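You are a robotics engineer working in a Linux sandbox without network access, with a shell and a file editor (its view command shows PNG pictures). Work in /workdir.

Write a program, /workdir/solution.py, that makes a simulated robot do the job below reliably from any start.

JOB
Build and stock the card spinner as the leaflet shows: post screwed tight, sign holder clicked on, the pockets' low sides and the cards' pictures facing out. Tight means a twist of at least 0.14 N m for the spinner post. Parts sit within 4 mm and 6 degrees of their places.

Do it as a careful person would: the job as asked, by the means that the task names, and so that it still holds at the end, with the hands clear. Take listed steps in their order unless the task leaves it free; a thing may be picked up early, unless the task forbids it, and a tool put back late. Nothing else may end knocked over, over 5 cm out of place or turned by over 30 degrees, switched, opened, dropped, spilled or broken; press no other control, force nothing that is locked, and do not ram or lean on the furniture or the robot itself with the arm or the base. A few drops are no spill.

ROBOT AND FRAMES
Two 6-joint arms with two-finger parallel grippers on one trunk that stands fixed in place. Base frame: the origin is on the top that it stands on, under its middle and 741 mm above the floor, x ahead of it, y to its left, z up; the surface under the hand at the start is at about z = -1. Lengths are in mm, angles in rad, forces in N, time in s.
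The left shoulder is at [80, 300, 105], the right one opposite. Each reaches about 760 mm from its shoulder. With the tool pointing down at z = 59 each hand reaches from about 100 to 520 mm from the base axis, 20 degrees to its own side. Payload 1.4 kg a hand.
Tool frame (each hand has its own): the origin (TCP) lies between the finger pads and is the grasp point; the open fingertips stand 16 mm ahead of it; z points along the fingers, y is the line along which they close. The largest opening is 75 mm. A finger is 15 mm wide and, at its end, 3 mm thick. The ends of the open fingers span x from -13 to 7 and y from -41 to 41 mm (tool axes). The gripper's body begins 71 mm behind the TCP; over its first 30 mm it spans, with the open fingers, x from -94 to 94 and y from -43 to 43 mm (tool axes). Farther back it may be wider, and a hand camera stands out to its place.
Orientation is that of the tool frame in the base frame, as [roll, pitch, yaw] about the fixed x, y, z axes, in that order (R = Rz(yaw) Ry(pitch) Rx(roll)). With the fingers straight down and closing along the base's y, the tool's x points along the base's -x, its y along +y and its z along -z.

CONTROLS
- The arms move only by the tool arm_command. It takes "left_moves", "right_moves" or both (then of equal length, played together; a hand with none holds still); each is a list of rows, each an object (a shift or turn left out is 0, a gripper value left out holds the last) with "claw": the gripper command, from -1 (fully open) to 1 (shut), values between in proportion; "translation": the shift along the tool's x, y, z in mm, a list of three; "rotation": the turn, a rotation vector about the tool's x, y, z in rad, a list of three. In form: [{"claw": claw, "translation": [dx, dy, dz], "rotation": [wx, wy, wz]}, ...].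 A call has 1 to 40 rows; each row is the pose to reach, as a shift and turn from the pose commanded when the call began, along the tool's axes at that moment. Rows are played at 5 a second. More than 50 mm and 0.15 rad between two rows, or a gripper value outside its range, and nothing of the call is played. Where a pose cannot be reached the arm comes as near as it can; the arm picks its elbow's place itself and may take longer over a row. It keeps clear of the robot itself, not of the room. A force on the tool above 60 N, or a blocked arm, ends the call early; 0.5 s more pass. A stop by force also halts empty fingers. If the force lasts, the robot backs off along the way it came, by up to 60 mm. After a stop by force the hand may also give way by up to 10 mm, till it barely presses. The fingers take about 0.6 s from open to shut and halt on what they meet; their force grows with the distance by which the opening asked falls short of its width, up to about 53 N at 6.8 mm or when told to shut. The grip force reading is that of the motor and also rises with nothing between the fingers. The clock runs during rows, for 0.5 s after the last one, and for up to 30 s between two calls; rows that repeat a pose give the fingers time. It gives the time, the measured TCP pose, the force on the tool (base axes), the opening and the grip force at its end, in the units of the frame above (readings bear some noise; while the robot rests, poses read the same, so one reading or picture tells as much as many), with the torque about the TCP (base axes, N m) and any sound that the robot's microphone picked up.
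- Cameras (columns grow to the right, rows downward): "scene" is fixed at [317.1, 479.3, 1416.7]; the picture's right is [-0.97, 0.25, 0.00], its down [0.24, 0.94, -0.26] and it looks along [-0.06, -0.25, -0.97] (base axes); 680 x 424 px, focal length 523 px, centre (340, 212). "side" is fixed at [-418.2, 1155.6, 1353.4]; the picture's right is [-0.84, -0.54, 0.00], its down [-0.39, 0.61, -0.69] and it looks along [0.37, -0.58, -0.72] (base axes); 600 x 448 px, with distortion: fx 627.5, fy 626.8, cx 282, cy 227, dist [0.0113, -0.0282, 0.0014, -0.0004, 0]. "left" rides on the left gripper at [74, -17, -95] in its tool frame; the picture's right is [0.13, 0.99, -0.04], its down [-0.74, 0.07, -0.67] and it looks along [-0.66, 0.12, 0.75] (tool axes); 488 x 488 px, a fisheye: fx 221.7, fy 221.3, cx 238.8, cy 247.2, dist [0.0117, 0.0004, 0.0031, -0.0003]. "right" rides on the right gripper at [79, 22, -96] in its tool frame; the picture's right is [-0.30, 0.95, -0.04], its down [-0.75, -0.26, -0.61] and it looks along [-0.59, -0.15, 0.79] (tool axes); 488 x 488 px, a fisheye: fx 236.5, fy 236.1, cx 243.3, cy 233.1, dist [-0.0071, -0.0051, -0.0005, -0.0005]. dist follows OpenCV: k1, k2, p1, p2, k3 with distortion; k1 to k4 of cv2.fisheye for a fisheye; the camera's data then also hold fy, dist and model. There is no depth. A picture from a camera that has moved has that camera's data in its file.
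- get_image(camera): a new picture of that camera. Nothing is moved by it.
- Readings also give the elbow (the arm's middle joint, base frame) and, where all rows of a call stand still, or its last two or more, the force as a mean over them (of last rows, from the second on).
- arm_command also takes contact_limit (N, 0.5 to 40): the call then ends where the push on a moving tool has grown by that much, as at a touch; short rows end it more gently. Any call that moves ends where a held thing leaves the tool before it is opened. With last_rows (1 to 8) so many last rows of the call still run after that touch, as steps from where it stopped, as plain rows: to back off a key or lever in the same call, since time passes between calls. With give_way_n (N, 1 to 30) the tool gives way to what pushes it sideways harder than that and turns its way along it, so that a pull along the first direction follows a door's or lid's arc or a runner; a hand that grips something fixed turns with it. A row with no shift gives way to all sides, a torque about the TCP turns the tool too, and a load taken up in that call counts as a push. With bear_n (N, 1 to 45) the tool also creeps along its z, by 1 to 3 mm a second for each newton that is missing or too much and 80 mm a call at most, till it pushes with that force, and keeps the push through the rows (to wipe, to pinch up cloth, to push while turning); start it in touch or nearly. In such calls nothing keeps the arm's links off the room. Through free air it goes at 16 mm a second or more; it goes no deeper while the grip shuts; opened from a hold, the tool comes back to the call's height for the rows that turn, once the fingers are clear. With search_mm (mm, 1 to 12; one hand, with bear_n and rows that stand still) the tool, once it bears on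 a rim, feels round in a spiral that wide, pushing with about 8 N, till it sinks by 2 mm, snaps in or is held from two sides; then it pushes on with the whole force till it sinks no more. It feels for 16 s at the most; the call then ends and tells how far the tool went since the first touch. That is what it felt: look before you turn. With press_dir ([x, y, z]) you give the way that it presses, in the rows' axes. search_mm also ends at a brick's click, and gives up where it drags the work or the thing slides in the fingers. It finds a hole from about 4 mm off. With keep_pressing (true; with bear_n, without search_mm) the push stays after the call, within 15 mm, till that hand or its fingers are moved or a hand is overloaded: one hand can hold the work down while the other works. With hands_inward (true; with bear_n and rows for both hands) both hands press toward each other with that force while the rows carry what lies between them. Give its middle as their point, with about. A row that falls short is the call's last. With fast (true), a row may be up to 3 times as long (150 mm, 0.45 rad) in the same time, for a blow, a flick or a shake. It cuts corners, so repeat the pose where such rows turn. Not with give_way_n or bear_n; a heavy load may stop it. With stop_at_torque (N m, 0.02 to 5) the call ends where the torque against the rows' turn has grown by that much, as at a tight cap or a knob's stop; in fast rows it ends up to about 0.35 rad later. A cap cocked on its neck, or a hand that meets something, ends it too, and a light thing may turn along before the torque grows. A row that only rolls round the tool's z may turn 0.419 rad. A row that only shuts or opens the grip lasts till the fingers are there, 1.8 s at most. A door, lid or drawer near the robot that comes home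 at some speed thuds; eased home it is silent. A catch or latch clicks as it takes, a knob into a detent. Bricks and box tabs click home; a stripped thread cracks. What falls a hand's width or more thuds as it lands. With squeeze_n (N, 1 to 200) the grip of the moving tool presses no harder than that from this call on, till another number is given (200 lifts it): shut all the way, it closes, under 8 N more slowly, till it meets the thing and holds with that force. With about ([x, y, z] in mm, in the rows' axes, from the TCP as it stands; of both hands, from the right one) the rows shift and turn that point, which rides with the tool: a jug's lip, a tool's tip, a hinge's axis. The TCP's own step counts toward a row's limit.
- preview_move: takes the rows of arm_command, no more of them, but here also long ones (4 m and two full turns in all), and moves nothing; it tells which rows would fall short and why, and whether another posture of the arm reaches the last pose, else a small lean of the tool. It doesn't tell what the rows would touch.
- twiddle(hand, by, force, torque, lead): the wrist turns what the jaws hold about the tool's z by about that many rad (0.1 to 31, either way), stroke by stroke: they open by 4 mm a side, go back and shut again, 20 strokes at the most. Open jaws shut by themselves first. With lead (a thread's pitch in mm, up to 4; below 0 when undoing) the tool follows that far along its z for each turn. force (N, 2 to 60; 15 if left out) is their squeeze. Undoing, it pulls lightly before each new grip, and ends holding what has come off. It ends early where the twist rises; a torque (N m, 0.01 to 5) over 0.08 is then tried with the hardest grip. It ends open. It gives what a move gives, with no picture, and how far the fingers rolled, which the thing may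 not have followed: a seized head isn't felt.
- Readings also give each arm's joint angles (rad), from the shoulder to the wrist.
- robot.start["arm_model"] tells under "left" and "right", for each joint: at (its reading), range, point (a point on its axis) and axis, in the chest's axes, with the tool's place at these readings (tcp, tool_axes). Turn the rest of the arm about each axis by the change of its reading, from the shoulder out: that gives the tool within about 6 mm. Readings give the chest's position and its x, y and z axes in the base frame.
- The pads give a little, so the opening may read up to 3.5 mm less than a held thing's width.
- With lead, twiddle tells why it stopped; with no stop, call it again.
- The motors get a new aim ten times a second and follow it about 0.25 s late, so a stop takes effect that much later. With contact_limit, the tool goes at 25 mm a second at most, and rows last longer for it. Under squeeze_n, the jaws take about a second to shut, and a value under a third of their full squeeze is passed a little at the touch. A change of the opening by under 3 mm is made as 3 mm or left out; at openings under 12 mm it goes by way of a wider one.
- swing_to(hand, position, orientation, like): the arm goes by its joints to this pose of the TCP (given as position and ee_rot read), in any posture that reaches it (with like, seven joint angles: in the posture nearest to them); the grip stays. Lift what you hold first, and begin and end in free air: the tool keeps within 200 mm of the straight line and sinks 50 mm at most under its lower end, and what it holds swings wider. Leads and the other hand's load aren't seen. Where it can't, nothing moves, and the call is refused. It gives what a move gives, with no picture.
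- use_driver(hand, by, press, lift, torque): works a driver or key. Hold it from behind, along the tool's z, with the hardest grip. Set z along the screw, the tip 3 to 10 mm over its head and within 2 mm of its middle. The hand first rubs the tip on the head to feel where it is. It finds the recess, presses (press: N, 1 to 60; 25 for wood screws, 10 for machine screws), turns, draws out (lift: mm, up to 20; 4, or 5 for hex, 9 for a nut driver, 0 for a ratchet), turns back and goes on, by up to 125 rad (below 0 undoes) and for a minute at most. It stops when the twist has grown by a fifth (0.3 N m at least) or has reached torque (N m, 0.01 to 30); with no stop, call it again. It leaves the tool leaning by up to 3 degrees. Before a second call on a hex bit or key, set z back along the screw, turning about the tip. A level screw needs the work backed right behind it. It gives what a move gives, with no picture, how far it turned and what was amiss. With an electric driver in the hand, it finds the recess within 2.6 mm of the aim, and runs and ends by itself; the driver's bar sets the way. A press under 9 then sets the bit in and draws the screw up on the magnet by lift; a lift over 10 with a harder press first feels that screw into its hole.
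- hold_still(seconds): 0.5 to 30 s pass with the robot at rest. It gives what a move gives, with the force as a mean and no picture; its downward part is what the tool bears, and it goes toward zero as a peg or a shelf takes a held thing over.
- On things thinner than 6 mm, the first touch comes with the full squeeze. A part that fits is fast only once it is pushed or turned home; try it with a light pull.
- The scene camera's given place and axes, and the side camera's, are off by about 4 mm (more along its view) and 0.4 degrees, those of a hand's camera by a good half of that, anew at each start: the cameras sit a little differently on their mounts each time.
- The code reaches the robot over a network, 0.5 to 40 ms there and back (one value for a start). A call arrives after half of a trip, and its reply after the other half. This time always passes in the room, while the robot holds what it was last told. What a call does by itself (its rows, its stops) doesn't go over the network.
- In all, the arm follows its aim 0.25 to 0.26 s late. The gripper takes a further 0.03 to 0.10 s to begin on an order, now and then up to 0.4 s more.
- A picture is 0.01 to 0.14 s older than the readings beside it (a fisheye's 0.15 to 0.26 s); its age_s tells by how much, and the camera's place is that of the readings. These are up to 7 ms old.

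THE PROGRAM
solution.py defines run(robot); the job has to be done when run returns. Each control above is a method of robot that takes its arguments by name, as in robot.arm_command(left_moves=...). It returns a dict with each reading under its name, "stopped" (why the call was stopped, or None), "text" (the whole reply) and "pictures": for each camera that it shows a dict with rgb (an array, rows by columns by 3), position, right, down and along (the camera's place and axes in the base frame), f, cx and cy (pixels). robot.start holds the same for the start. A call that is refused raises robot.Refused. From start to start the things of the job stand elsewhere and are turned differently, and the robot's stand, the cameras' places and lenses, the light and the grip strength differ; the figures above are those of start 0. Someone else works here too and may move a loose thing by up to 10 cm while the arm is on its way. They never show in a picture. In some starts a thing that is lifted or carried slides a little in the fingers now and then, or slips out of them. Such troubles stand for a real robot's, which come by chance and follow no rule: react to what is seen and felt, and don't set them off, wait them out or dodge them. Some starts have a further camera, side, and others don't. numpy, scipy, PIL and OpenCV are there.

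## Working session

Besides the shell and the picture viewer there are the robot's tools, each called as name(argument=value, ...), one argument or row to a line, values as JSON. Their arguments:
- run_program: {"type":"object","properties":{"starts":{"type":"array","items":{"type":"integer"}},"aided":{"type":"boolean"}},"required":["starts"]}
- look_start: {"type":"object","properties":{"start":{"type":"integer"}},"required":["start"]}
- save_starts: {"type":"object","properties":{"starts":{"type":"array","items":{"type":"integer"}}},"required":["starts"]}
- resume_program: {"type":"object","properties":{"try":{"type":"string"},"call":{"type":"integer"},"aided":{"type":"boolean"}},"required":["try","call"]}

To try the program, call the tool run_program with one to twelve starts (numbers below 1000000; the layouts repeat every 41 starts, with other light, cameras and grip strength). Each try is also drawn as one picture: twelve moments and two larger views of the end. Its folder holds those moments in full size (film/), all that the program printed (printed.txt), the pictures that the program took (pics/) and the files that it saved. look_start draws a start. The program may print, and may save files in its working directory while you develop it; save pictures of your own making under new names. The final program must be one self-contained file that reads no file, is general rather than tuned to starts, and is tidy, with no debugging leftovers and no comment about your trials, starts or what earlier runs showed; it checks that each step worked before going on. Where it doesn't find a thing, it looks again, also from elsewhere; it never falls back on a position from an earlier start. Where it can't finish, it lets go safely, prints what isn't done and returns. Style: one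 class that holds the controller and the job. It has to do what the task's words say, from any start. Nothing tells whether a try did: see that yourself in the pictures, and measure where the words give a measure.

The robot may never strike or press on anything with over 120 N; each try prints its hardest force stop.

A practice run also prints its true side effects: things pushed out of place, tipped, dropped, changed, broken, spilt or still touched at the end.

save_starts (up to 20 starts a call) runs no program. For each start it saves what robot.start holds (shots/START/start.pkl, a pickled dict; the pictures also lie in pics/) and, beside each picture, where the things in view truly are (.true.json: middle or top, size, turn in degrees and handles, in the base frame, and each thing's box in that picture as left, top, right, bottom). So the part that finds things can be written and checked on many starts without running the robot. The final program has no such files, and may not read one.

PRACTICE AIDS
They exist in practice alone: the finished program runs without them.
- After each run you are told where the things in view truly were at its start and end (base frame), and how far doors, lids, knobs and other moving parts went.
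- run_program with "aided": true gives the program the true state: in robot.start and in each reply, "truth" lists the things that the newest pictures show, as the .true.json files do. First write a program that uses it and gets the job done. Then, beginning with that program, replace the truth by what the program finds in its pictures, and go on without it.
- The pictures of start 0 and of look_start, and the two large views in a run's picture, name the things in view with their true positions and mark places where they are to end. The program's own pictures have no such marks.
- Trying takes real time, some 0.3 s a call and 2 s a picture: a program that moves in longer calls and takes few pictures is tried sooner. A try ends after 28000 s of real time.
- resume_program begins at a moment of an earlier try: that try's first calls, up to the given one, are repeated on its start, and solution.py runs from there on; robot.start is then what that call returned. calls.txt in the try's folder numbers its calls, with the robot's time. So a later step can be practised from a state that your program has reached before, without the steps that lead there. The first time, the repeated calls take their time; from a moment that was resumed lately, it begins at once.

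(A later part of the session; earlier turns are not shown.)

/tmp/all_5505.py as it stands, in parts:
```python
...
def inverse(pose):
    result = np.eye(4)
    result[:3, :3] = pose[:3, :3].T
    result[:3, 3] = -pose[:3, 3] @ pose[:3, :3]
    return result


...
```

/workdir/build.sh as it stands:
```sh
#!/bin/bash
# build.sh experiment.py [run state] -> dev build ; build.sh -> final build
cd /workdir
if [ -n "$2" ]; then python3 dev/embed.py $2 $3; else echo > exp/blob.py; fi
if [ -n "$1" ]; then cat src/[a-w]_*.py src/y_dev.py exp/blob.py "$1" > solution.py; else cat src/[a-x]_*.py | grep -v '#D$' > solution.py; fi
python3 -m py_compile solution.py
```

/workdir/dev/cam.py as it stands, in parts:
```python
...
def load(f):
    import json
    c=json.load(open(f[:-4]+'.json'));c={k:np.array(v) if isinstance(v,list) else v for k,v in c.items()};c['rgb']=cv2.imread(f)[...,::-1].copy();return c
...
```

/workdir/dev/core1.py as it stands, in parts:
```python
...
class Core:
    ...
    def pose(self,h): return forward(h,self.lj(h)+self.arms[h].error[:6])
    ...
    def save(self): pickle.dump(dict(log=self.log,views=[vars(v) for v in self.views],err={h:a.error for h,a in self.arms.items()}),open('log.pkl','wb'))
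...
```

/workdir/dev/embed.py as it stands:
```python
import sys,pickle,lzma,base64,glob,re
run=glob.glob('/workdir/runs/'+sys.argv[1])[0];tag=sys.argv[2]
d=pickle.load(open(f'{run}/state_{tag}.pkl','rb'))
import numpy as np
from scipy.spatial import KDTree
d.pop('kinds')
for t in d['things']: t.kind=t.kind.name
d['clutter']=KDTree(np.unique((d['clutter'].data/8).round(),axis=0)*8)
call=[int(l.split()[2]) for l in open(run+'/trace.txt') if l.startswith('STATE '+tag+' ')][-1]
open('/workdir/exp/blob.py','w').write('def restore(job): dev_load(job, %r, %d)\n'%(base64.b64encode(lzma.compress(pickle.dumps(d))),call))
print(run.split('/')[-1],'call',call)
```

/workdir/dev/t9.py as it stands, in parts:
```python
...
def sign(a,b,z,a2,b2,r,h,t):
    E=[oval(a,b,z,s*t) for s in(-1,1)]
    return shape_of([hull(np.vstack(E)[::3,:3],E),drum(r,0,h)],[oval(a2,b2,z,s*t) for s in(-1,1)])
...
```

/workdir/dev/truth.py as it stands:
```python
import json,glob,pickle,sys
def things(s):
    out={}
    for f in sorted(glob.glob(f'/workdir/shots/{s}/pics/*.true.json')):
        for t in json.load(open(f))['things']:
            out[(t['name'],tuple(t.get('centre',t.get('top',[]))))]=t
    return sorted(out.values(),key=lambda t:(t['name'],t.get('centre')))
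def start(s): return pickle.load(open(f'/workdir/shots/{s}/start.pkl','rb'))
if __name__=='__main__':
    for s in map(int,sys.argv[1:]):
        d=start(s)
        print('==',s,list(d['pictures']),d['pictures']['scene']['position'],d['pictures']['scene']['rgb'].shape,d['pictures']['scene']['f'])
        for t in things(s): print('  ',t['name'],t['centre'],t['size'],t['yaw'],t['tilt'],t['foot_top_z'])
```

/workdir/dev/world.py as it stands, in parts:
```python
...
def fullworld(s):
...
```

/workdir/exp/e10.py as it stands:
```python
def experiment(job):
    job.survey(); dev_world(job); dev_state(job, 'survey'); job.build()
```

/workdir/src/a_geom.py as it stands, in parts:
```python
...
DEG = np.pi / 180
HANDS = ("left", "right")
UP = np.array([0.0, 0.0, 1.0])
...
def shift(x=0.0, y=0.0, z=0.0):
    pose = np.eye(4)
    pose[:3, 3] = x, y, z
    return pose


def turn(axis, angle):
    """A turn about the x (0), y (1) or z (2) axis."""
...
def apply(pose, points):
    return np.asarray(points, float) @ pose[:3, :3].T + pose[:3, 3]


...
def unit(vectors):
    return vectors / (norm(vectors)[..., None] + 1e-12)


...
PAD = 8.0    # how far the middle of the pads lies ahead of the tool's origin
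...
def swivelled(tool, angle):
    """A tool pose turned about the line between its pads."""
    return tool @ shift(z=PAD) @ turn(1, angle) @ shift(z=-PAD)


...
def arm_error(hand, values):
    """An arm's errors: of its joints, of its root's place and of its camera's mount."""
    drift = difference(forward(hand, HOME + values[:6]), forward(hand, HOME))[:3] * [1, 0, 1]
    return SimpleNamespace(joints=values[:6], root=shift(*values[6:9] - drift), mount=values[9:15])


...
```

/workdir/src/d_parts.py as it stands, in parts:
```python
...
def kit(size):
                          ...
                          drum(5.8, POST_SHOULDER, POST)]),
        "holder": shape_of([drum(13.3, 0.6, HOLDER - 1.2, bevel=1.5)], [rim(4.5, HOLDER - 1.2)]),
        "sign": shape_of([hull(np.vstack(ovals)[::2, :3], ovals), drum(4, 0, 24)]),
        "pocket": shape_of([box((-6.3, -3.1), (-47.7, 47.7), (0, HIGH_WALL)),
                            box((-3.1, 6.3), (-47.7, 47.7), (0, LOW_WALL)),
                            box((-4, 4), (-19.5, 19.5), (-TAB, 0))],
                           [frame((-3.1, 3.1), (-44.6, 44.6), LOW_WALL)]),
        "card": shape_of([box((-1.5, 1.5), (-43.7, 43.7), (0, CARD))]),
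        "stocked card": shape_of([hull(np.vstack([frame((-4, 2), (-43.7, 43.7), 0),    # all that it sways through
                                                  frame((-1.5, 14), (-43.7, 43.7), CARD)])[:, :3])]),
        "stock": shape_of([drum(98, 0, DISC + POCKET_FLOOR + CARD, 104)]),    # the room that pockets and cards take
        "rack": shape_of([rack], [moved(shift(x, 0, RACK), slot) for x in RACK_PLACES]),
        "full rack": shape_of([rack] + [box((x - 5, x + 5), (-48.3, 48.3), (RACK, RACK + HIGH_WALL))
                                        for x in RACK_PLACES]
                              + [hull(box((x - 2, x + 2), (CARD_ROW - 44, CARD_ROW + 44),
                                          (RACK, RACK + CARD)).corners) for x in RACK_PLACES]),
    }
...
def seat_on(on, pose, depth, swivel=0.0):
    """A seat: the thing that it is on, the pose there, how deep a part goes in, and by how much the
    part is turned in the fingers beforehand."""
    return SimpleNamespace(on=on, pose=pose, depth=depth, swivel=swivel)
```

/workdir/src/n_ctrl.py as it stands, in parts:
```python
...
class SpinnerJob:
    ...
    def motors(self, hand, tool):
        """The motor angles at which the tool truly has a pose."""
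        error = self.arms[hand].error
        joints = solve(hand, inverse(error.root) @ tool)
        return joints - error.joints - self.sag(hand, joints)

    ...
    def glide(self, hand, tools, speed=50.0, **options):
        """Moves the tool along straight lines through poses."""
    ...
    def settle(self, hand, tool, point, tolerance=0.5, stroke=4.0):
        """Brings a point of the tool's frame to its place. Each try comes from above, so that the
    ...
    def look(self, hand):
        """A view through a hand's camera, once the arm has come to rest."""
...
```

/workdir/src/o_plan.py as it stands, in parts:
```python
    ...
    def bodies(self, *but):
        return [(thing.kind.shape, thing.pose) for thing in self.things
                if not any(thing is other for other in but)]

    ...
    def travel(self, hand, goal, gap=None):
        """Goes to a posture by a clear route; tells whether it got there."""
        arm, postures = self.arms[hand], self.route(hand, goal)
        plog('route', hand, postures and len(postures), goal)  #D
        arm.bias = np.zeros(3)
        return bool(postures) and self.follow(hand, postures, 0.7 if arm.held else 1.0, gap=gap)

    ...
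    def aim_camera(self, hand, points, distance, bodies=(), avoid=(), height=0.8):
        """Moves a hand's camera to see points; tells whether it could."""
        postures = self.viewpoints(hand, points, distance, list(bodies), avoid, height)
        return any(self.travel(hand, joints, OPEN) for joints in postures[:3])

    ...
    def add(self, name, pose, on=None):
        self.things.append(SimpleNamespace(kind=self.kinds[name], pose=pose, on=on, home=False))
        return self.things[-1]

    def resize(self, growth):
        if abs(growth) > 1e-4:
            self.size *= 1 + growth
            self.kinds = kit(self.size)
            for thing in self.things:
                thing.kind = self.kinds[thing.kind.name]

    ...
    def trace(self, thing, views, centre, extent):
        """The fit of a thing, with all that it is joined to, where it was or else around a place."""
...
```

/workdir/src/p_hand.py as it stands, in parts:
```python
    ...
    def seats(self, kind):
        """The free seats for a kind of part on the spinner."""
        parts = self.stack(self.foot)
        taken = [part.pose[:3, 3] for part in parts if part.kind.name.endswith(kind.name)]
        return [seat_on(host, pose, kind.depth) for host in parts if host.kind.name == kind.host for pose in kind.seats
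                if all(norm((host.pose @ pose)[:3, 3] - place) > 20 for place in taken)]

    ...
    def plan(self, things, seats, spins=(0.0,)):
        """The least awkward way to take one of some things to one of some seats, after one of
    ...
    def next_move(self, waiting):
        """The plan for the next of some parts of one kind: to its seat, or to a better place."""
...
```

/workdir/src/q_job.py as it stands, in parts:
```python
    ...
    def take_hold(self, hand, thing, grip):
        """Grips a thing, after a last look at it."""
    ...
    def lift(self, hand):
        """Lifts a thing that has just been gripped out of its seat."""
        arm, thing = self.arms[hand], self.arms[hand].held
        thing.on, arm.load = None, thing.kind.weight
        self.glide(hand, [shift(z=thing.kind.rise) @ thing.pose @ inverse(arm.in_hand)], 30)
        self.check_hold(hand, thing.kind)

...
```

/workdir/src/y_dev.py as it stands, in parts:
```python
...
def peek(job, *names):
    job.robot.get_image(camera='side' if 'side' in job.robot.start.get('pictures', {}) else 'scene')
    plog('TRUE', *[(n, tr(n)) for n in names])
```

```bash
cd /workdir && cat > dev/t51.py <<'E'
import re,glob,sys,numpy as np,collections
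D=collections.defaultdict(list)
for f in sorted(sum([glob.glob('/workdir/runs/%s*/trace.txt'%a) for a in sys.argv[1:]],[])):
    for m in re.finditer(r'fit (\d+) (\w+) \[([^\]]*)\] share \[([^\]]*)\] (\d+)',open(f).read()):
        s=np.array(m[4].split(),float)
        if len(s)>=30: D[m[2]].append((s.max(),np.median(s),int(m[5]),f.split('/')[3][:3]+'_'+f.split('/')[3][9:],int(m[1])))
for k,v in D.items():
    v.sort();print(k,len(v),np.percentile([x[0] for x in v],[5,25,50]).round(2),'bg',np.percentile([x[1] for x in v],[5,50,95]).round(2),' '.join('%.2f/%.2f/%d:%s#%d'%x for x in v[:7]))
E
python3 dev/t51.py 03 04
cat > exp/e14.py <<'E'
def experiment(job):
    restore(job); self=job
    move=job.next_move([job.sign]); hand=move.hand; seat=move.seat
    job.take_hold(hand,job.sign,move.grip); job.lift(hand)
    arm, goal = self.arms[hand], seat.on.pose @ seat.pose
    grips = [swivelled(inverse(arm.in_hand), angle) for angle in np.linspace(0, seat.swivel, 9)]
    tool = goal @ grips[-1]
    tips = [(tool @ inverse(grip))[:3, 3] for grip in grips]
    ahead = unit((tips[0] - tips[-1]) * [1, 1, 0])
    touch = apply(goal, (seat.depth - 11) * UP) - 16 * self.size * ahead
    tools = [shift(*touch - tip) @ tool for tip in tips]
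    self.travel(hand, self.motors(hand, shift(*-14 * ahead) @ tools[0]))
    self.settle(hand, shift(*-10 * ahead) @ tools[0], PAD * UP, 1.0)
    job.sign.pose=job.tool(hand)@arm.in_hand
    job.aim_camera('right', touch[None], 180, job.bodies(), height=0.3)
    for t in tools:
        self.glide(hand,[t],15,squeeze_n=2); peek(job,'sign','holder'); job.look('right')
    job.look('left')
E
./build.sh exp/e14.py 043_start245 holder1
```

```text
bearing 59 [0.45 0.49 0.52] bg [0.28 0.35 0.45] 0.42/0.27/198:043_232#29 0.45/0.26/101:041_232#26 0.45/0.28/121:041_206#26 0.45/0.28/205:043_210#29 0.45/0.29/196:043_232#31 0.45/0.35/119:031_153#26 0.46/0.32/111:031_186#28
turntable 59 [0.42 0.54 0.59] bg [0.17 0.2  0.24] 0.41/0.17/803:041_239#41 0.41/0.18/790:043_274#36 0.42/0.17/796:041_239#39 0.42/0.20/832:041_232#33 0.43/0.20/816:041_210#35 0.46/0.18/753:041_239#37 0.49/0.17/795:043_274#40
post 52 [0.6  0.64 0.67] bg [0.31 0.36 0.4 ] 0.58/0.31/180:043_210#51 0.58/0.33/182:043_210#49 0.59/0.37/206:041_232#42 0.60/0.33/201:043_248#47 0.61/0.34/166:041_210#44 0.61/0.39/203:041_232#44 0.62/0.31/212:039_191#7
pocket 203 [0.47 0.53 0.58] bg [0.26 0.32 0.4 ] 0.40/0.27/334:031_192#81 0.40/0.28/335:031_192#85 0.42/0.28/331:031_192#83 0.44/0.24/350:043_274#66 0.44/0.29/442:043_241#95 0.45/0.28/406:031_192#67 0.46/0.27/351:043_274#64
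card 176 [0.54 0.61 0.66] bg [0.24 0.34 0.43] 0.46/0.21/196:043_210#160 0.51/0.24/157:043_210#120 0.51/0.30/181:031_186#137 0.52/0.21/197:043_210#114 0.53/0.26/132:043_210#143 0.53/0.27/163:043_274#127 0.53/0.30/184:043_232#148
holder 38 [0.46 0.48 0.52] bg [0.22 0.29 0.32] 0.45/0.29/103:031_192#144 0.46/0.28/97:031_192#148 0.46/0.29/98:031_192#156 0.46/0.29/105:031_186#155 0.46/0.29/98:043_245#158 0.47/0.28/98:031_192#146 0.47/0.28/98:031_192#152
sign 31 [0.34 0.43 0.48] bg [0.22 0.27 0.33] 0.24/0.21/156:043_245#165 0.28/0.23/164:043_245#167 0.41/0.24/172:043_248#169 0.41/0.27/157:031_186#164 0.41/0.29/154:041_239#163 0.42/0.26/160:043_274#165 0.43/0.27/158:031_186#166
043_start245 call 1055
```

resume_program(
  try="043_start245",
  call=1055,
  aided=true,
)

```text
start 245: the program ran to its end; ended at 1877 s after 57 calls; force stops 0; side effects: sp sign is still touched; picture: runs/044_start245/film.png
truly, at the start (base frame, mm): thrust bearing middle [49.0, 505.0, 8.0], turned -131.0 degrees; spinner turntable middle [70.0, 656.0, 21.0], turned 165.0 degrees; oval sign middle [194.0, 572.0, 33.0], turned -59.0 degrees; card pocket middle [146.0, 147.0, 35.0], turned 106.0 degrees; sleeved greeting middle [178.0, 47.0, 66.0], turned -74.0 degrees; card pocket middle [188.0, 158.0, 35.0], turned 106.0 degrees; sleeved greeting middle [219.0, 59.0, 66.0], turned -74.0 degrees; card pocket middle [229.0, 170.0, 35.0], turned -73.0 degrees; sleeved greeting middle [261.0, 71.0, 66.0], turned -74.0 degrees; card pocket middle [270.0, 182.0, 35.0], turned 106.0 degrees; sleeved greeting middle [302.0, 82.0, 66.0], turned -74.0 degrees; card pocket middle [312.0, 194.0, 35.0], turned 106.0 degrees; sleeved greeting middle [344.0, 94.0, 66.0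], turned -74.0 degrees; spinner post middle [123.0, 553.0, 57.0], turned 46.0 degrees; sign holder middle [97.0, 524.0, 17.0], turned 11.0 degrees; card spinner leaflet middle [446.0, 366.0, 128.0], turned -82.0 degrees
truly, at the end (base frame, mm): thrust bearing middle [247.0, 396.0, 19.0], turned 177.0 degrees; spinner turntable middle [247.0, 396.0, 41.0], turned 145.0 degrees; oval sign middle [215.0, 387.0, 204.0], turned -164.0 degrees; card pocket middle [316.0, 376.0, 62.0], turned 73.0 degrees; sleeved greeting middle [177.0, 370.0, 96.0], turned -71.0 degrees; card pocket middle [249.0, 324.0, 62.0], turned 1.0 degrees; sleeved greeting middle [288.0, 456.0, 96.0], turned 146.0 degrees; card pocket middle [288.0, 456.0, 62.0], turned 146.0 degrees; sleeved greeting middle [200.0, 455.0, 96.0], turned -143.0 degrees; card pocket middle [178.0, 372.0, 62.0], turned -71.0 degrees; sleeved greeting middle [318.0, 377.0, 96.0], turned 73.0 degrees; card pocket middle [203.0, 454.0, 62.0], turned -143.0 degrees; sleeved greeting middle [249.0, 325.0, 96.0], turned 1.0 degrees; spinner post middle [247.0, 396.0, 117.0], turned 161.0 degrees; sign holder middle [247.0, 396.0, 176.0], turned -5.0 degrees; spinner foot middle [247.0, 396.0, 35.0], turned -118.0 degrees
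```

```bash
cd /workdir && grep -E "TRUE|glide<exp" runs/044_start245/trace.txt | cut -c1-150; ls runs/044_start245/pics | tr '\n' ' '; cat dev/t17.py
```

```text
  1075 l glide<experiment 6 [192.  383.6 212. ] lag [ 1.4 -2.5  0.9] F [-1  0 -1] Tz -0.01 gap 3.8 5.7 t 1855.6
TRUE ('sign', [([209.0, 386.0, 200.0], -165.0, 48)]) ('holder', [([247.0, 396.0, 176.0], -5.0, 0)])
  1079 l glide<experiment 4 [194.3 384.  214.3] lag [ 0.7 -2.9 -0. ] F [ 0  0 -1] Tz -0.02 gap 3.8 5.2 t 1858.0
TRUE ('sign', [([211.0, 386.0, 203.0], -165.0, 48)]) ('holder', [([247.0, 396.0, 176.0], -5.0, 0)])
  1083 l glide<experiment 4 [195.9 384.4 215.5] lag [-1.  -3.4 -1.6] F [-2 -1 -1] Tz -0.01 gap 3.8 6.0 t 1860.3
TRUE ('sign', [([213.0, 387.0, 204.0], -165.0, 48)]) ('holder', [([247.0, 396.0, 176.0], -5.0, 0)])
  1087 l glide<experiment 4 [196.4 384.4 215.8] lag [-4.1 -4.3 -3.8] F [-2  0 -1] Tz -0.05 gap 3.8 5.4 t 1862.7
TRUE ('sign', [([213.0, 387.0, 204.0], -165.0, 47)]) ('holder', [([247.0, 396.0, 176.0], -5.0, 0)])
  1091 l glide<experiment 4 [197.3 383.9 216.3] lag [-6.9 -5.7 -5.3] F [-3  0  0] Tz -0.02 gap 3.8 5.7 t 1865.0
TRUE ('sign', [([213.0, 387.0, 204.0], -165.0, 46)]) ('holder', [([247.0, 396.0, 176.0], -5.0, 0)])
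  1095 l glide<experiment 4 [197.5 384.3 216.8] lag [-10.6  -6.4  -6.6] F [-3  0 -1] Tz -0.03 gap 3.8 5.5 t 1867.4
TRUE ('sign', [([213.0, 387.0, 204.0], -164.0, 46)]) ('holder', [([247.0, 396.0, 176.0], -5.0, 0)])
  1099 l glide<experiment 4 [198.9 384.3 217.1] lag [-13.3  -7.5  -7.5] F [-7 -2 -1] Tz -0.08 gap 3.8 6.0 t 1869.8
TRUE ('sign', [([214.0, 387.0, 204.0], -164.0, 44)]) ('holder', [([247.0, 396.0, 176.0], -5.0, 0)])
  1103 l glide<experiment 4 [199.5 384.4 217.1] lag [-16.9  -8.5  -8.2] F [-4 -1  0] Tz 0.02 gap 3.8 6.2 t 1872.2
TRUE ('sign', [([214.0, 387.0, 204.0], -164.0, 43)]) ('holder', [([247.0, 396.0, 176.0], -5.0, 0)])
  1107 l glide<experiment 4 [201.1 384.5 216.7] lag [-19.5  -9.5  -9. ] F [-6 -2  0] Tz -0.01 gap 3.8 5.9 t 1874.5
TRUE ('sign', [([215.0, 387.0, 204.0], -164.0, 42)]) ('holder', [([248.0, 396.0, 176.0], -5.0, 0)])
1120_left.json 1120_left.png 1138_scene.json 1138_scene.png 1140_right.json 1140_right.png 1142_scene.json 1142_scene.png 1144_right.json 1144_right.png 1146_scene.json 1146_scene.png 1148_right.json 1148_right.png 1150_scene.json 1150_scene.png 1152_right.json 1152_right.png 1154_scene.json 1154_scene.png 1156_right.json 1156_right.png 1158_scene.json 1158_scene.png 1160_right.json 1160_right.png 1162_scene.json 1162_scene.png 1164_right.json 1164_right.png 1166_scene.json 1166_scene.png 1168_right.json 1168_right.png 1170_scene.json 1170_scene.png 1172_right.json 1172_right.png 1174_left.json 1174_left.png from lib import *
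def show(run,items,n=300,cols=3):
    ims=[]
    for r,c,P,s in items:
        d=loadrun(r or run,calls=(c,c));v=d['by'][c]
        if isinstance(P,str): P=[t['centre'] for t in v.truth if P in t['name']][0]
        elif P is None: P=v.tool[:3,3]
        ims.append(zoom(v,P,s,n))
    grid(ims,cols)
if __name__=='__main__':
    show('028_start131',[(0,157,'bearing',90),(0,159,'bearing',90),(0,179,[270,550,20],260)])
```

```bash
cd /workdir/dev && rm -f v.png && python3 -c "
from PIL import Image
ims=[Image.open('/workdir/runs/044_start245/pics/%s.png'%n) for n in ('1140_right','1172_right')]
W=Image.new('RGB',(976,488))
for i,m in enumerate(ims): W.paste(m.crop((122,60,366,304)).resize((488,488),Image.LANCZOS),(488*i,0))
W.save('v.png')"
```

```text
(no output)
```

View /workdir/dev/v.png

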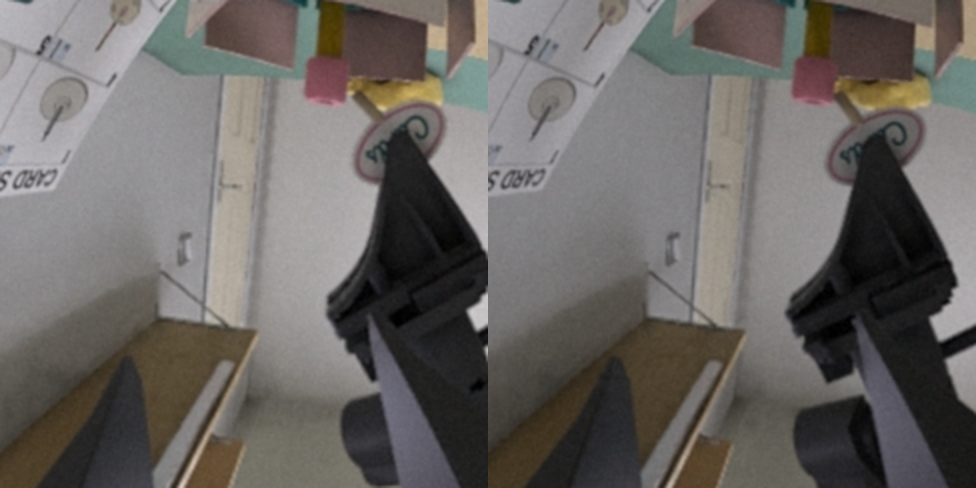

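```bash
cd /workdir && sed -n '/^def give/,/^$/p' src/a_geom.py; grep -n "STIFF" src/a_geom.py | head -3; cd dev; python3 - <<'E'
from lib import *
for run,calls in (('044_start245',None),('042_start235',None)):
    L=pickle.load(open('/workdir/runs/%s/log.pkl'%run,'rb'))['log']
    for e in L:
        if e[1]=='left' and ('glide' in e[0]): print(e[0],((e[3]-e[2])/DEG).round(1),e[4]['left_force'],e[4]['left_torque'],e[4]['left_grip_force'])
E
```

```text
def give(hand, joints):
    """How far the motors give way to each newton that hangs on the pads."""
    places, axes, tool = chain(hand, joints)
    return (np.cross(UP, apply(tool, PAD * UP) - places) * axes).sum(1) / 1000 / STIFFNESS

119:STIFFNESS = np.array([80.0, 80.0, 80.0, 10.0, 10.0, 10.0])    # N m per rad
168:    return (np.cross(UP, apply(tool, PAD * UP) - places) * axes).sum(1) / 1000 / STIFFNESS
glide<settle [-0.5 -0.6  0.1  0.3  0.1 -0.5] [0.8, 0.1, 0.5] [0.0, 0.03, 0.0] 0.0
glide<settle [-0.5 -0.8  0.1  0.3  0.  -0.6] [-0.5, 0.5, 1.6] [0.01, 0.05, -0.02] 0.0
glide<take_hold [-0.3 -0.7 -0.   0.4  0.1 -0.5] [0.7, -0.3, 0.7] [-0.01, 0.07, -0.02] 0.2
glide<settle [-0.3 -0.5 -0.3  0.5 -0.  -0.5] [0.3, 0.7, 1.0] [-0.05, 0.03, 0.01] 0.1
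glide<settle [-0.4 -0.3 -0.3  0.6  0.1 -0.5] [0.1, 0.8, -1.2] [-0.01, -0.03, 0.0] 0.1
glide<settle [-0.3 -0.3 -0.1  0.5  0.1 -0.4] [0.6, 0.6, -0.4] [-0.04, 0.03, 0.01] 0.1
glide<settle [-0.3 -0.4  0.   0.3  0.1 -0.3] [0.0, -0.6, 0.7] [-0.01, 0.03, 0.01] 0.2
glide<settle [-0.2 -0.4  0.2  0.3  0.1 -0.3] [0.8, -1.7, -0.5] [0.03, -0.01, -0.01] 0.0
glide<settle [-0.3 -0.4 -0.1  0.3  0.  -0.4] [0.4, 0.4, 1.0] [-0.02, 0.02, 0.0] 0.1
glide<settle [-0.2 -0.3  0.1  0.3  0.1 -0.4] [-0.4, 1.0, 0.9] [0.01, 0.01, 0.0] 0.0
glide<lift [-0.4  0.2  0.4 -0.4 -0.1 -0.4] [0.3, 0.2, -0.4] [-0.01, -0.03, -0.04] 31.8
glide<settle [-1.8 -0.1 -0.3 -0.1  0.7 -1.6] [-0.6, 1.7, 1.5] [-0.06, 0.03, -0.09] 31.6
glide<settle [-1.5  0.  -0.2 -0.2  1.  -1.6] [0.6, -0.2, 1.8] [0.03, 0.03, 0.04] 31.7
glide<experiment [-1.3  0.1 -0.3  0.1  0.5 -0.9] [-1.0, 0.3, -1.1] [-0.01, 0.01, -0.01] 5.7
glide<experiment [-1.1  0.  -0.1  0.3  0.3 -0.6] [-0.4, -0.2, -1.0] [-0.02, 0.03, -0.02] 5.2
glide<experiment [-1.5 -0.   0.   0.5  1.2 -1.1] [-1.8, -0.9, -1.1] [0.04, -0.06, -0.01] 6.0
glide<experiment [-1.  -0.3  0.3  1.1  1.  -0.7] [-2.3, 0.3, -1.1] [-0.04, 0.02, -0.05] 5.4
glide<experiment [-1.3 -0.5  0.5  1.8  1.7 -1. ] [-2.9, -0.3, -0.4] [0.0, 0.02, -0.02] 5.7
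glide<experiment [-0.9 -0.5  0.4  2.8  1.7 -0.6] [-3.3, -0.3, -1.1] [0.03, 0.03, -0.03] 5.5
glide<experiment [-1.1 -0.5  0.2  3.6  2.2 -0.9] [-6.8, -1.6, -1.4] [0.03, 0.06, -0.08] 6.0
glide<experiment [-1.1 -0.9  0.3  4.3  2.7 -0.8] [-4.0, -0.7, 0.3] [-0.04, 0.11, 0.02] 6.2
glide<experiment [-1.1 -0.9  0.2  5.   2.8 -0.9] [-6.2, -1.5, 0.3] [0.04, 0.07, -0.01] 5.9
glide<settle [-0.1 -0.1 -0.4  0.   0.3 -0.2] [0.3, 0.3, 0.8] [-0.01, -0.01, -0.01] 0.0
glide<settle [-0.2  0.1 -0.2  0.   0.2 -0.2] [-0.9, 0.4, 0.1] [0.04, 0.01, 0.02] 0.1
glide<take_hold [-0.3 -0.3 -0.4  0.3  0.3 -0.4] [-0.3, 0.6, 0.4] [0.0, 0.01, 0.02] 0.0
glide<settle [-0.3 -0.1 -0.3  0.1  0.2 -0.3] [-0.7, -0.9, 0.8] [0.02, 0.06, -0.07] 0.1
glide<settle [-0.4 -0.1 -0.3  0.2  0.3 -0.5] [-0.3, -0.7, 0.1] [-0.01, 0.03, -0.02] 0.0
glide<settle [-0.4 -0.2 -0.4  0.3  0.3 -0.5] [0.1, -0.2, 0.4] [0.0, -0.02, 0.01] 0.0
glide<settle [-0.3 -0.2 -0.4  0.1  0.2 -0.4] [-0.5, -0.3, 1.4] [-0.05, 0.0, -0.01] 0.1
glide<lift [-0.4  0.7 -0.3 -0.1 -0.  -0.2] [0.2, -1.0, -0.5] [0.01, -0.03, -0.01] 31.1
glide<settle [-0.7  0.3 -0.2 -0.9  0.4 -1. ] [0.8, 1.6, 0.3] [-0.01, 0.01, 0.0] 30.7
glide<settle [-0.8  0.2 -0.2 -0.8  0.4 -0.9] [0.2, 1.2, 0.9] [0.0, 0.01, 0.01] 30.2
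glide<settle [-0.4 -0.2 -0.1 -0.4  0.4 -0.6] [0.5, 0.9, 0.4] [0.04, 0.04, 0.05] 30.7
glide<settle [-0.4 -0.4  0.1 -0.6  0.4 -0.7] [-0.9, 0.6, 0.4] [-0.02, 0.01, -0.01] 30.3
glide<settle [-0.3 -0.3  0.  -0.4  0.4 -0.5] [0.1, 0.2, 0.2] [-0.01, 0.01, 0.0] 31.1
glide<swivel [ 0.3  0.  -0.1  0.3  0.5  0.1] [-0.4, 2.3, 0.4] [0.07, 0.04, -0.03] 7.2
glide<swivel [-0.5  0.2  0.3 -0.9  0.6 -0.5] [0.1, -0.2, -1.3] [0.01, -0.05, 0.0] 27.2
glide<settle [-0.4  0.3 -0.2 -0.5 -0.1 -0.4] [0.3, 0.0, 1.0] [-0.03, -0.04, 0.0] 27.5
glide<settle [-0.4  0.4  0.  -0.3 -0.1 -0.3] [0.7, 0.2, 1.0] [-0.03, 0.01, 0.01] 28.1
glide<settle [-0.5  0.1 -0.1 -0.2 -0.  -0.5] [1.8, -0.8, 2.8] [0.0, 0.09, 0.04] 27.7
glide<settle [-0.6 -0.  -0.3 -0.3  0.  -0.6] [0.7, 0.1, -0.4] [-0.02, 0.05, 0.03] 27.7
glide<settle [-0.8  0.1 -0.1 -0.6  0.1 -0.7] [1.1, -0.1, 1.2] [-0.01, 0.0, -0.05] 27.7
glide<settle [-0.4  0.3 -0.3 -0.4  0.  -0.4] [1.0, -0.5, 0.3] [-0.01, -0.01, 0.01] 27.3
glide<settle [-0.1  0.4 -0.4 -0.   0.  -0.1] [1.2, 0.8, 0.9] [0.05, 0.0, 0.0] 27.4
glide<settle [-0.3  0.3 -0.6  0.1  0.3 -0.4] [0.9, 0.6, 0.7] [0.04, 0.06, -0.01] 27.9
glide<settle [-0.4  0.4 -0.5 -0.   0.2 -0.4] [0.6, 1.2, 0.1] [-0.01, -0.01, 0.0] 27.7
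glide<enter [-0.3  0.1  0.4 -0.7  0.  -0.2] [-0.8, -0.3, 0.0] [0.01, -0.06, -0.03] 27.8
glide<enter [-0.2  0.4 -0.2 -0.2  0.  -0.1] [0.5, 0.0, 0.4] [-0.01, 0.04, 0.0] 27.9
glide<enter [-0.1  0.4 -0.1 -0.1  0.1 -0. ] [1.5, -0.8, -0.1] [-0.01, 0.04, 0.01] 28.2
glide<enter [-0.2  0.3  0.2 -0.4  0.1 -0.2] [1.0, -0.9, -0.3] [0.0, 0.02, 0.03] 27.8
glide<enter [-0.4  0.1 -0.  -0.3  0.1 -0.4] [0.9, 1.2, 0.2] [0.02, 0.0, 0.02] 27.5
glide<enter [-0.3  0.2 -0.1 -0.2 -0.  -0.3] [0.3, -0.3, 0.2] [-0.01, 0.04, 0.02] 28.2
glide<slide_home [-0.3  0.1  0.2 -0.4  0.  -0.3] [0.7, -0.1, 0.7] [0.03, 0.02, 0.02] 27.6
glide<slide_home [-0.2  0.1 -0.3 -0.   0.2 -0.3] [1.6, -0.4, 4.3] [0.03, 0.0, 0.0] 27.9
glide<let_go [-0.5  0.   0.3 -0.7 -0.1 -0.4] [-0.2, 0.1, -1.2] [-0.03, -0.02, -0.03] 0.0
```

```bash
cd /workdir && ./build.sh exp/e10.py && cd dev && cat > t52.py <<'E'
from world import *
def put(t,on,pose): t.pose=on.pose@pose; t.on=on
P=lambda g:round(np.arctan2(-g[2,0],-g[2,2])/DEG)
for s in [int(x) for x in sys.argv[2:]]:
    job=fullworld(s)
    if not job: continue
    R=np.random.default_rng(int(sys.argv[1])+s)
    for h in HANDS: job.arms[h].error=arm_error(h,np.r_[R.normal(size=6)*[.3,.3,.4,3,1.5,1.5]*DEG,np.zeros(9)])
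    put(job.bearing,job.foot,job.bearing.kind.seats[0]);put(job.turntable,job.foot,job.turntable.kind.seats[R.integers(24)]);put(job.post,job.foot,job.post.kind.seats[0]@shift(z=-5))
    for p,c,q in zip(job.pockets+[job.add('pocket',np.eye(4)) for _ in range(5-len(job.pockets))],job.cards,job.kinds['pocket'].seats): put(p,job.turntable,q);put(c,p,c.kind.seats[0]);c.kind=job.kinds['stocked card']
    put(job.holder,job.post,job.holder.kind.seats[0])
    S=job.sign;seats=job.seats(S.kind);m=job.plan([S],seats);out='%2d e3 %3.0f %3.0f direct %.1f'%(s,job.arms['left'].error.joints[3]/DEG,job.arms['right'].error.joints[3]/DEG,m.cost)
    if m.cost>2:
        p0=S.pose;o=[]
        for yaw in range(-90,91,15):
            first=job.plan([S],[seat_on(SimpleNamespace(pose=p0,kind=job.board.kind),turn(2,yaw*DEG),0)]).cost
            S.pose=p0@turn(2,yaw*DEG);c=job.plan([S],seats).cost;S.pose=p0;o.append((round(float(first+c),1),round(float(first),1),yaw))
        w=[job.plan([S],[seat_on(t.on,t.pose,t.depth,a*DEG) for t in seats[::2] for a in (-A,A)]).cost-1.2-A*DEG for A in (16,32,48)]
        out+=' cup %s swivel %s'%(min(o),np.round(w,1))
    print(out,flush=True)
E
export OMP_NUM_THREADS=1 OPENBLAS_NUM_THREADS=1; (timeout 560 python3 t52.py 8 $(seq 0 20) > /tmp/a.txt 2>&1 &  timeout 560 python3 t52.py 8 $(seq 21 40) > /tmp/b.txt 2>&1; wait); cat /tmp/a.txt /tmp/b.txt | cut -c1-200 | grep -v "direct [01]\..$"
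```

```text
 0 e3  -1   4 direct inf cup (2.1, 1.0, 30) swivel [1.9 1.6 5.7]
 1 e3   2  -3 direct inf cup (inf, inf, -90) swivel [inf 4.9 4.8]
 5 e3   0   2 direct 2.5 cup (4.8, 2.3, 0) swivel [1.7 1.2 1. ]
11 e3  -2   1 direct 3.2 cup (1.8, 0.7, 30) swivel [2.5 1.2 2.3]
16 e3  -1  -3 direct inf cup (inf, inf, -90) swivel [inf 3.  2.6]
20 e3  -2  -1 direct inf cup (2.4, 1.6, -90) swivel [1.9 1.2 0.9]
26 e3   1  -2 direct 2.6 cup (2.1, 0.7, 30) swivel [2.3 2.3 1.6]
28 e3  -1   1 direct inf cup (5.1, 3.5, 45) swivel [inf inf inf]
30 e3   3   4 direct inf cup (2.2, 1.5, 90) swivel [1.3 0.7 0.8]
31 e3  -3   1 direct inf cup (1.4, 0.6, 90) swivel [1.8 0.9 0.6]
37 e3   3   1 direct 2.0
39 e3  -6  -3 direct inf cup (inf, inf, -90) swivel [inf inf inf]
40 e3   4   4 direct inf cup (0.6, 0.2, 45) swivel [inf 0.8 0.2]
```

```bash
cd /workdir && grep -h "MOVE sign" runs/043*/trace.txt; python3 - <<'E'
s=open('/workdir/exp/e14.py').read()
s=s.replace("job.take_hold(hand,job.sign,move.grip)","job.take_hold(hand,job.sign,shift(z=9)@move.grip)")
s=s.replace("    job.aim_camera('right', touch[None], 180, job.bodies(), height=0.3)\n","").replace("; job.look('right')","").replace("np.linspace(0, seat.swivel, 9)","np.linspace(0, seat.swivel, 7)").replace("peek(job,'sign','holder')","peek(job,'sign')")
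open('/workdir/exp/e14.py','w').write(s)
E
./build.sh exp/e14.py 043_start245 holder1; for r in 262 248 274 241 210; do awk '/MOVE sign/{f=1} f' runs/043_start$r/trace.txt | grep -E "glide<swivel|fit.*sign" | head -4 | cut -c1-130; done
```

```text
MOVE sign right 2.37 to holder pitch 48 [ 0.  0. 47.] swivel 0 call 1137 t 1989.2
MOVE sign left 1.25 to holder pitch 48 [ 0.  0. 40.] swivel 0 call 1101 t 1934.7
MOVE sign left 1.65 to holder pitch 32 [ 0.  0. 43.] swivel 0 call 1194 t 2063.7
MOVE sign left 2.23 to holder pitch -8 [ 0.  0. 43.] swivel -48 call 1055 t 1818.1
MOVE sign left 2.2 to holder pitch 8 [ 0.  0. 46.] swivel -48 call 1152 t 1991.1
MOVE sign left 3.46 to holder pitch -24 [ 0.  0. 45.] swivel 32 call 1108 t 1919.1
MOVE sign right 3.02 to holder pitch 32 [ 0.  0. 44.] swivel 0 call 1122 t 1940.8
043_start245 call 1055
fit 166 sign [1111] share [0.47] 96 d [-1.6 -0.7  0.1  0.  -0.   0.3] err [-5.7  0.4 -5. ] yaw 0 tilt 0.0/0
  1123 l glide<swivel 21 [401.3 288.7 238. ] lag [-2.9  8.2 -0.5] F [-2  4  1] Tz 0.0 gap 4.2 8.2 t 1948.2
  1124 l glide<swivel 9 [399.9 288.  263.7] lag [-1.2  3.2 -0.6] F [-1 -1  0] Tz 0.0 gap 3.4 28.9 t 1950.5
fit 167 sign [1128, 1130] share [0.28] 140 d [ 2.8  0.1  0.4 -0.2  0.9  0.1] err [-5.3  3.  -2.3] yaw 0 tilt 0.5/25
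fit 167 sign [1155] share [0.38] 100 d [-0.3 -0.9  0.2  0.   0.  -0.3] err [-4.   2.9 -2.1] yaw -1 tilt 0.0/0
  1165 l glide<swivel 27 [368.8 137.8 236.2] lag [-10.9   3.4  -3.9] F [-3  1  0] Tz 0.0 gap 4.2 5.4 t 2023.5
  1166 l glide<swivel 9 [371.9 135.7 267.8] lag [-1.7 -0.4  1.5] F [ 0  0 -2] Tz 0.01 gap 3.6 26.7 t 2025.8
fit 168 sign [1170, 1172] share [0.27] 180 d [-0.2 -0.2 -0.4  0.2 -0.3  0. ] err [-4.4  3.2 -4.3] yaw 1 tilt 0.3/21
fit 163 sign [1125] share [0.46] 103 d [-0.4  0.1  0.1  0.   0.   0.2] err [-0.5 -5.  -2.2] yaw 1 tilt 0.0/0
fit 164 sign [1136, 1138] share [0.4] 163 d [ 0.1  0.6 -2.8  0.  -0.8  0.1] err [-3.  -4.9 -0.4] yaw 0 tilt 0.9/1
fit 165 sign [1136, 1138] share [0.29 0.4  0.42 0.36 0.26 0.28 0.41 0.4  0.4  0.28 0.25 0.27 0.3  0.37 0.3  0.2  0.22 0.2  0.22 0.
fit 166 sign [1142, 1144] share [0.4] 165 d [ 0.8  0.2  0.3  0.1 -0.5  0.1] err [-3.2 -5.1 -0.1] yaw -0 tilt 0.4/1
fit 175 sign [1197] share [0.45] 105 d [-0.3 -0.3  0.1  0.   0.  -0.4] err [-3.7 -0.  -0.4] yaw 0 tilt 0.0/0
fit 176 sign [1207, 1209] share [0.44] 156 d [-1.   0.5 -1.7 -0.1  2.   0. ] err [-3.5  0.8  1.7] yaw 0 tilt 2.0/0
fit 177 sign [1207, 1209] share [0.34 0.3  0.41 0.41 0.27 0.25 0.31 0.44 0.41 0.28 0.18 0.25 0.3  0.37 0.26 0.21 0.23 0.25 0.22 0.
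fit 178 sign [1213, 1215] share [0.48] 155 d [-0.2 -0.3 -0.1 -0.   0.5 -0. ] err [-4.   0.9  2.2] yaw -0 tilt 0.8/2
fit 179 sign [1140] share [0.36] 109 d [ 0.5 -0.4  0.2  0.   0.   0.6] err [-3.9 -0.6 -2.3] yaw 0 tilt 0.0/0
fit 180 sign [1157, 1159] share [0.58] 176 d [ 0.6  0.6 -1.1 -0.  -0.2  0.1] err [-3.7 -2.  -1.1] yaw -0 tilt 0.2/0
fit 181 sign [1157, 1159] share [0.29 0.31 0.57 0.29 0.28 0.26 0.5  0.58 0.37 0.29 0.27 0.35 0.57 0.3  0.26 0.16 0.16 0.21 0.2  0.
fit 182 sign [1168, 1170] share [0.54] 173 d [ 0.  -0.2 -0.5 -0.1 -0.2  0. ] err [-3.6 -2.9 -0.8] yaw -0 tilt 0.5/1
```

resume_program(
  try="043_start245",
  call=1055,
  aided=true,
)

```text
start 245: the program ran to its end; ended at 1854 s after 28 calls; force stops 0; side effects: sp sign is still touched; picture: runs/045_start245/film.png
truly, at the start (base frame, mm): thrust bearing middle [49.0, 505.0, 8.0], turned -131.0 degrees; spinner turntable middle [70.0, 656.0, 21.0], turned 165.0 degrees; oval sign middle [194.0, 572.0, 33.0], turned -59.0 degrees; card pocket middle [146.0, 147.0, 35.0], turned 106.0 degrees; sleeved greeting middle [178.0, 47.0, 66.0], turned -74.0 degrees; card pocket middle [188.0, 158.0, 35.0], turned 106.0 degrees; sleeved greeting middle [219.0, 59.0, 66.0], turned -74.0 degrees; card pocket middle [229.0, 170.0, 35.0], turned -73.0 degrees; sleeved greeting middle [261.0, 71.0, 66.0], turned -74.0 degrees; card pocket middle [270.0, 182.0, 35.0], turned 106.0 degrees; sleeved greeting middle [302.0, 82.0, 66.0], turned -74.0 degrees; card pocket middle [312.0, 194.0, 35.0], turned 106.0 degrees; sleeved greeting middle [344.0, 94.0, 66.0], turned -74.0 degrees; spinner post middle [123.0, 553.0, 57.0], turned 46.0 degrees; sign holder middle [97.0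, 524.0, 17.0], turned 11.0 degrees; card spinner leaflet middle [446.0, 366.0, 128.0], turned -82.0 degrees
truly, at the end (base frame, mm): spinner turntable middle [247.0, 396.0, 41.0], turned 145.0 degrees; oval sign middle [220.0, 388.0, 205.0], turned -164.0 degrees; card pocket middle [316.0, 376.0, 62.0], turned 73.0 degrees; sleeved greeting middle [177.0, 370.0, 96.0], turned -71.0 degrees; card pocket middle [249.0, 324.0, 62.0], turned 1.0 degrees; sleeved greeting middle [288.0, 456.0, 96.0], turned 146.0 degrees; card pocket middle [288.0, 456.0, 62.0], turned 146.0 degrees; sleeved greeting middle [200.0, 455.0, 96.0], turned -143.0 degrees; card pocket middle [178.0, 372.0, 62.0], turned -71.0 degrees; sleeved greeting middle [318.0, 377.0, 96.0], turned 73.0 degrees; card pocket middle [203.0, 454.0, 62.0], turned -143.0 degrees; sleeved greeting middle [249.0, 325.0, 96.0], turned 1.0 degrees; spinner post middle [247.0, 396.0, 117.0], turned 161.0 degrees; sign holder middle [247.0, 396.0, 176.0], turned -5.0 degrees; card spinner leaflet middle [446.0, 366.0, 128.0], turned -82.0 degrees; tea towel middle [295.0, -210.0, 16.0], its own corners [[330.0, -333.0, -4.0], [343.0, -185.0, -3.0], [245.0, -128.0, -4.0], [221.0, -301.0, -4.0]], 22% lying open
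```

```bash
cd /workdir && grep -E "TRUE|glide<exp" runs/045_start245/trace.txt | cut -c1-150
```

```text
  1068 l glide<experiment 6 [185.6 380.5 220.9] lag [ 0.1 -3.4  1.7] F [-1 -1  0] Tz -0.01 gap 3.6 5.8 t 1843.1
TRUE ('sign', [([209.0, 385.0, 202.0], -165.0, 49)])
  1070 l glide<experiment 5 [189.8 382.1 222.5] lag [-0.9 -3.2 -1.7] F [-2  0 -1] Tz -0.06 gap 3.6 5.3 t 1844.6
TRUE ('sign', [([213.0, 386.0, 203.0], -165.0, 48)])
  1072 l glide<experiment 5 [190.8 382.1 223.3] lag [-5.6 -4.6 -5.1] F [-2  0  0] Tz 0.02 gap 3.6 5.5 t 1846.1
TRUE ('sign', [([213.0, 386.0, 204.0], -164.0, 47)])
  1074 l glide<experiment 5 [192.  382.1 224.7] lag [-10.5  -6.3  -7. ] F [-3  0 -1] Tz -0.02 gap 3.6 5.9 t 1847.7
TRUE ('sign', [([214.0, 386.0, 204.0], -164.0, 45)])
  1076 l glide<experiment 5 [194.4 382.8 226.3] lag [-14.7  -7.4  -7.8] F [-5  0  0] Tz 0.04 gap 3.8 5.5 t 1849.2
TRUE ('sign', [([215.0, 386.0, 205.0], -164.0, 43)])
  1078 l glide<experiment 5 [197.8 383.2 227.3] lag [-18.1  -8.8  -8.2] F [-4  0  0] Tz 0.01 gap 3.8 5.6 t 1850.7
TRUE ('sign', [([216.0, 386.0, 206.0], -164.0, 38)])
  1080 l glide<experiment 5 [205.  385.3 228.1] lag [-17.9  -8.6  -7.7] F [-3 -1  0] Tz 0.0 gap 3.8 4.7 t 1852.8
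TRUE ('sign', [([220.0, 388.0, 205.0], -164.0, 28)])
```

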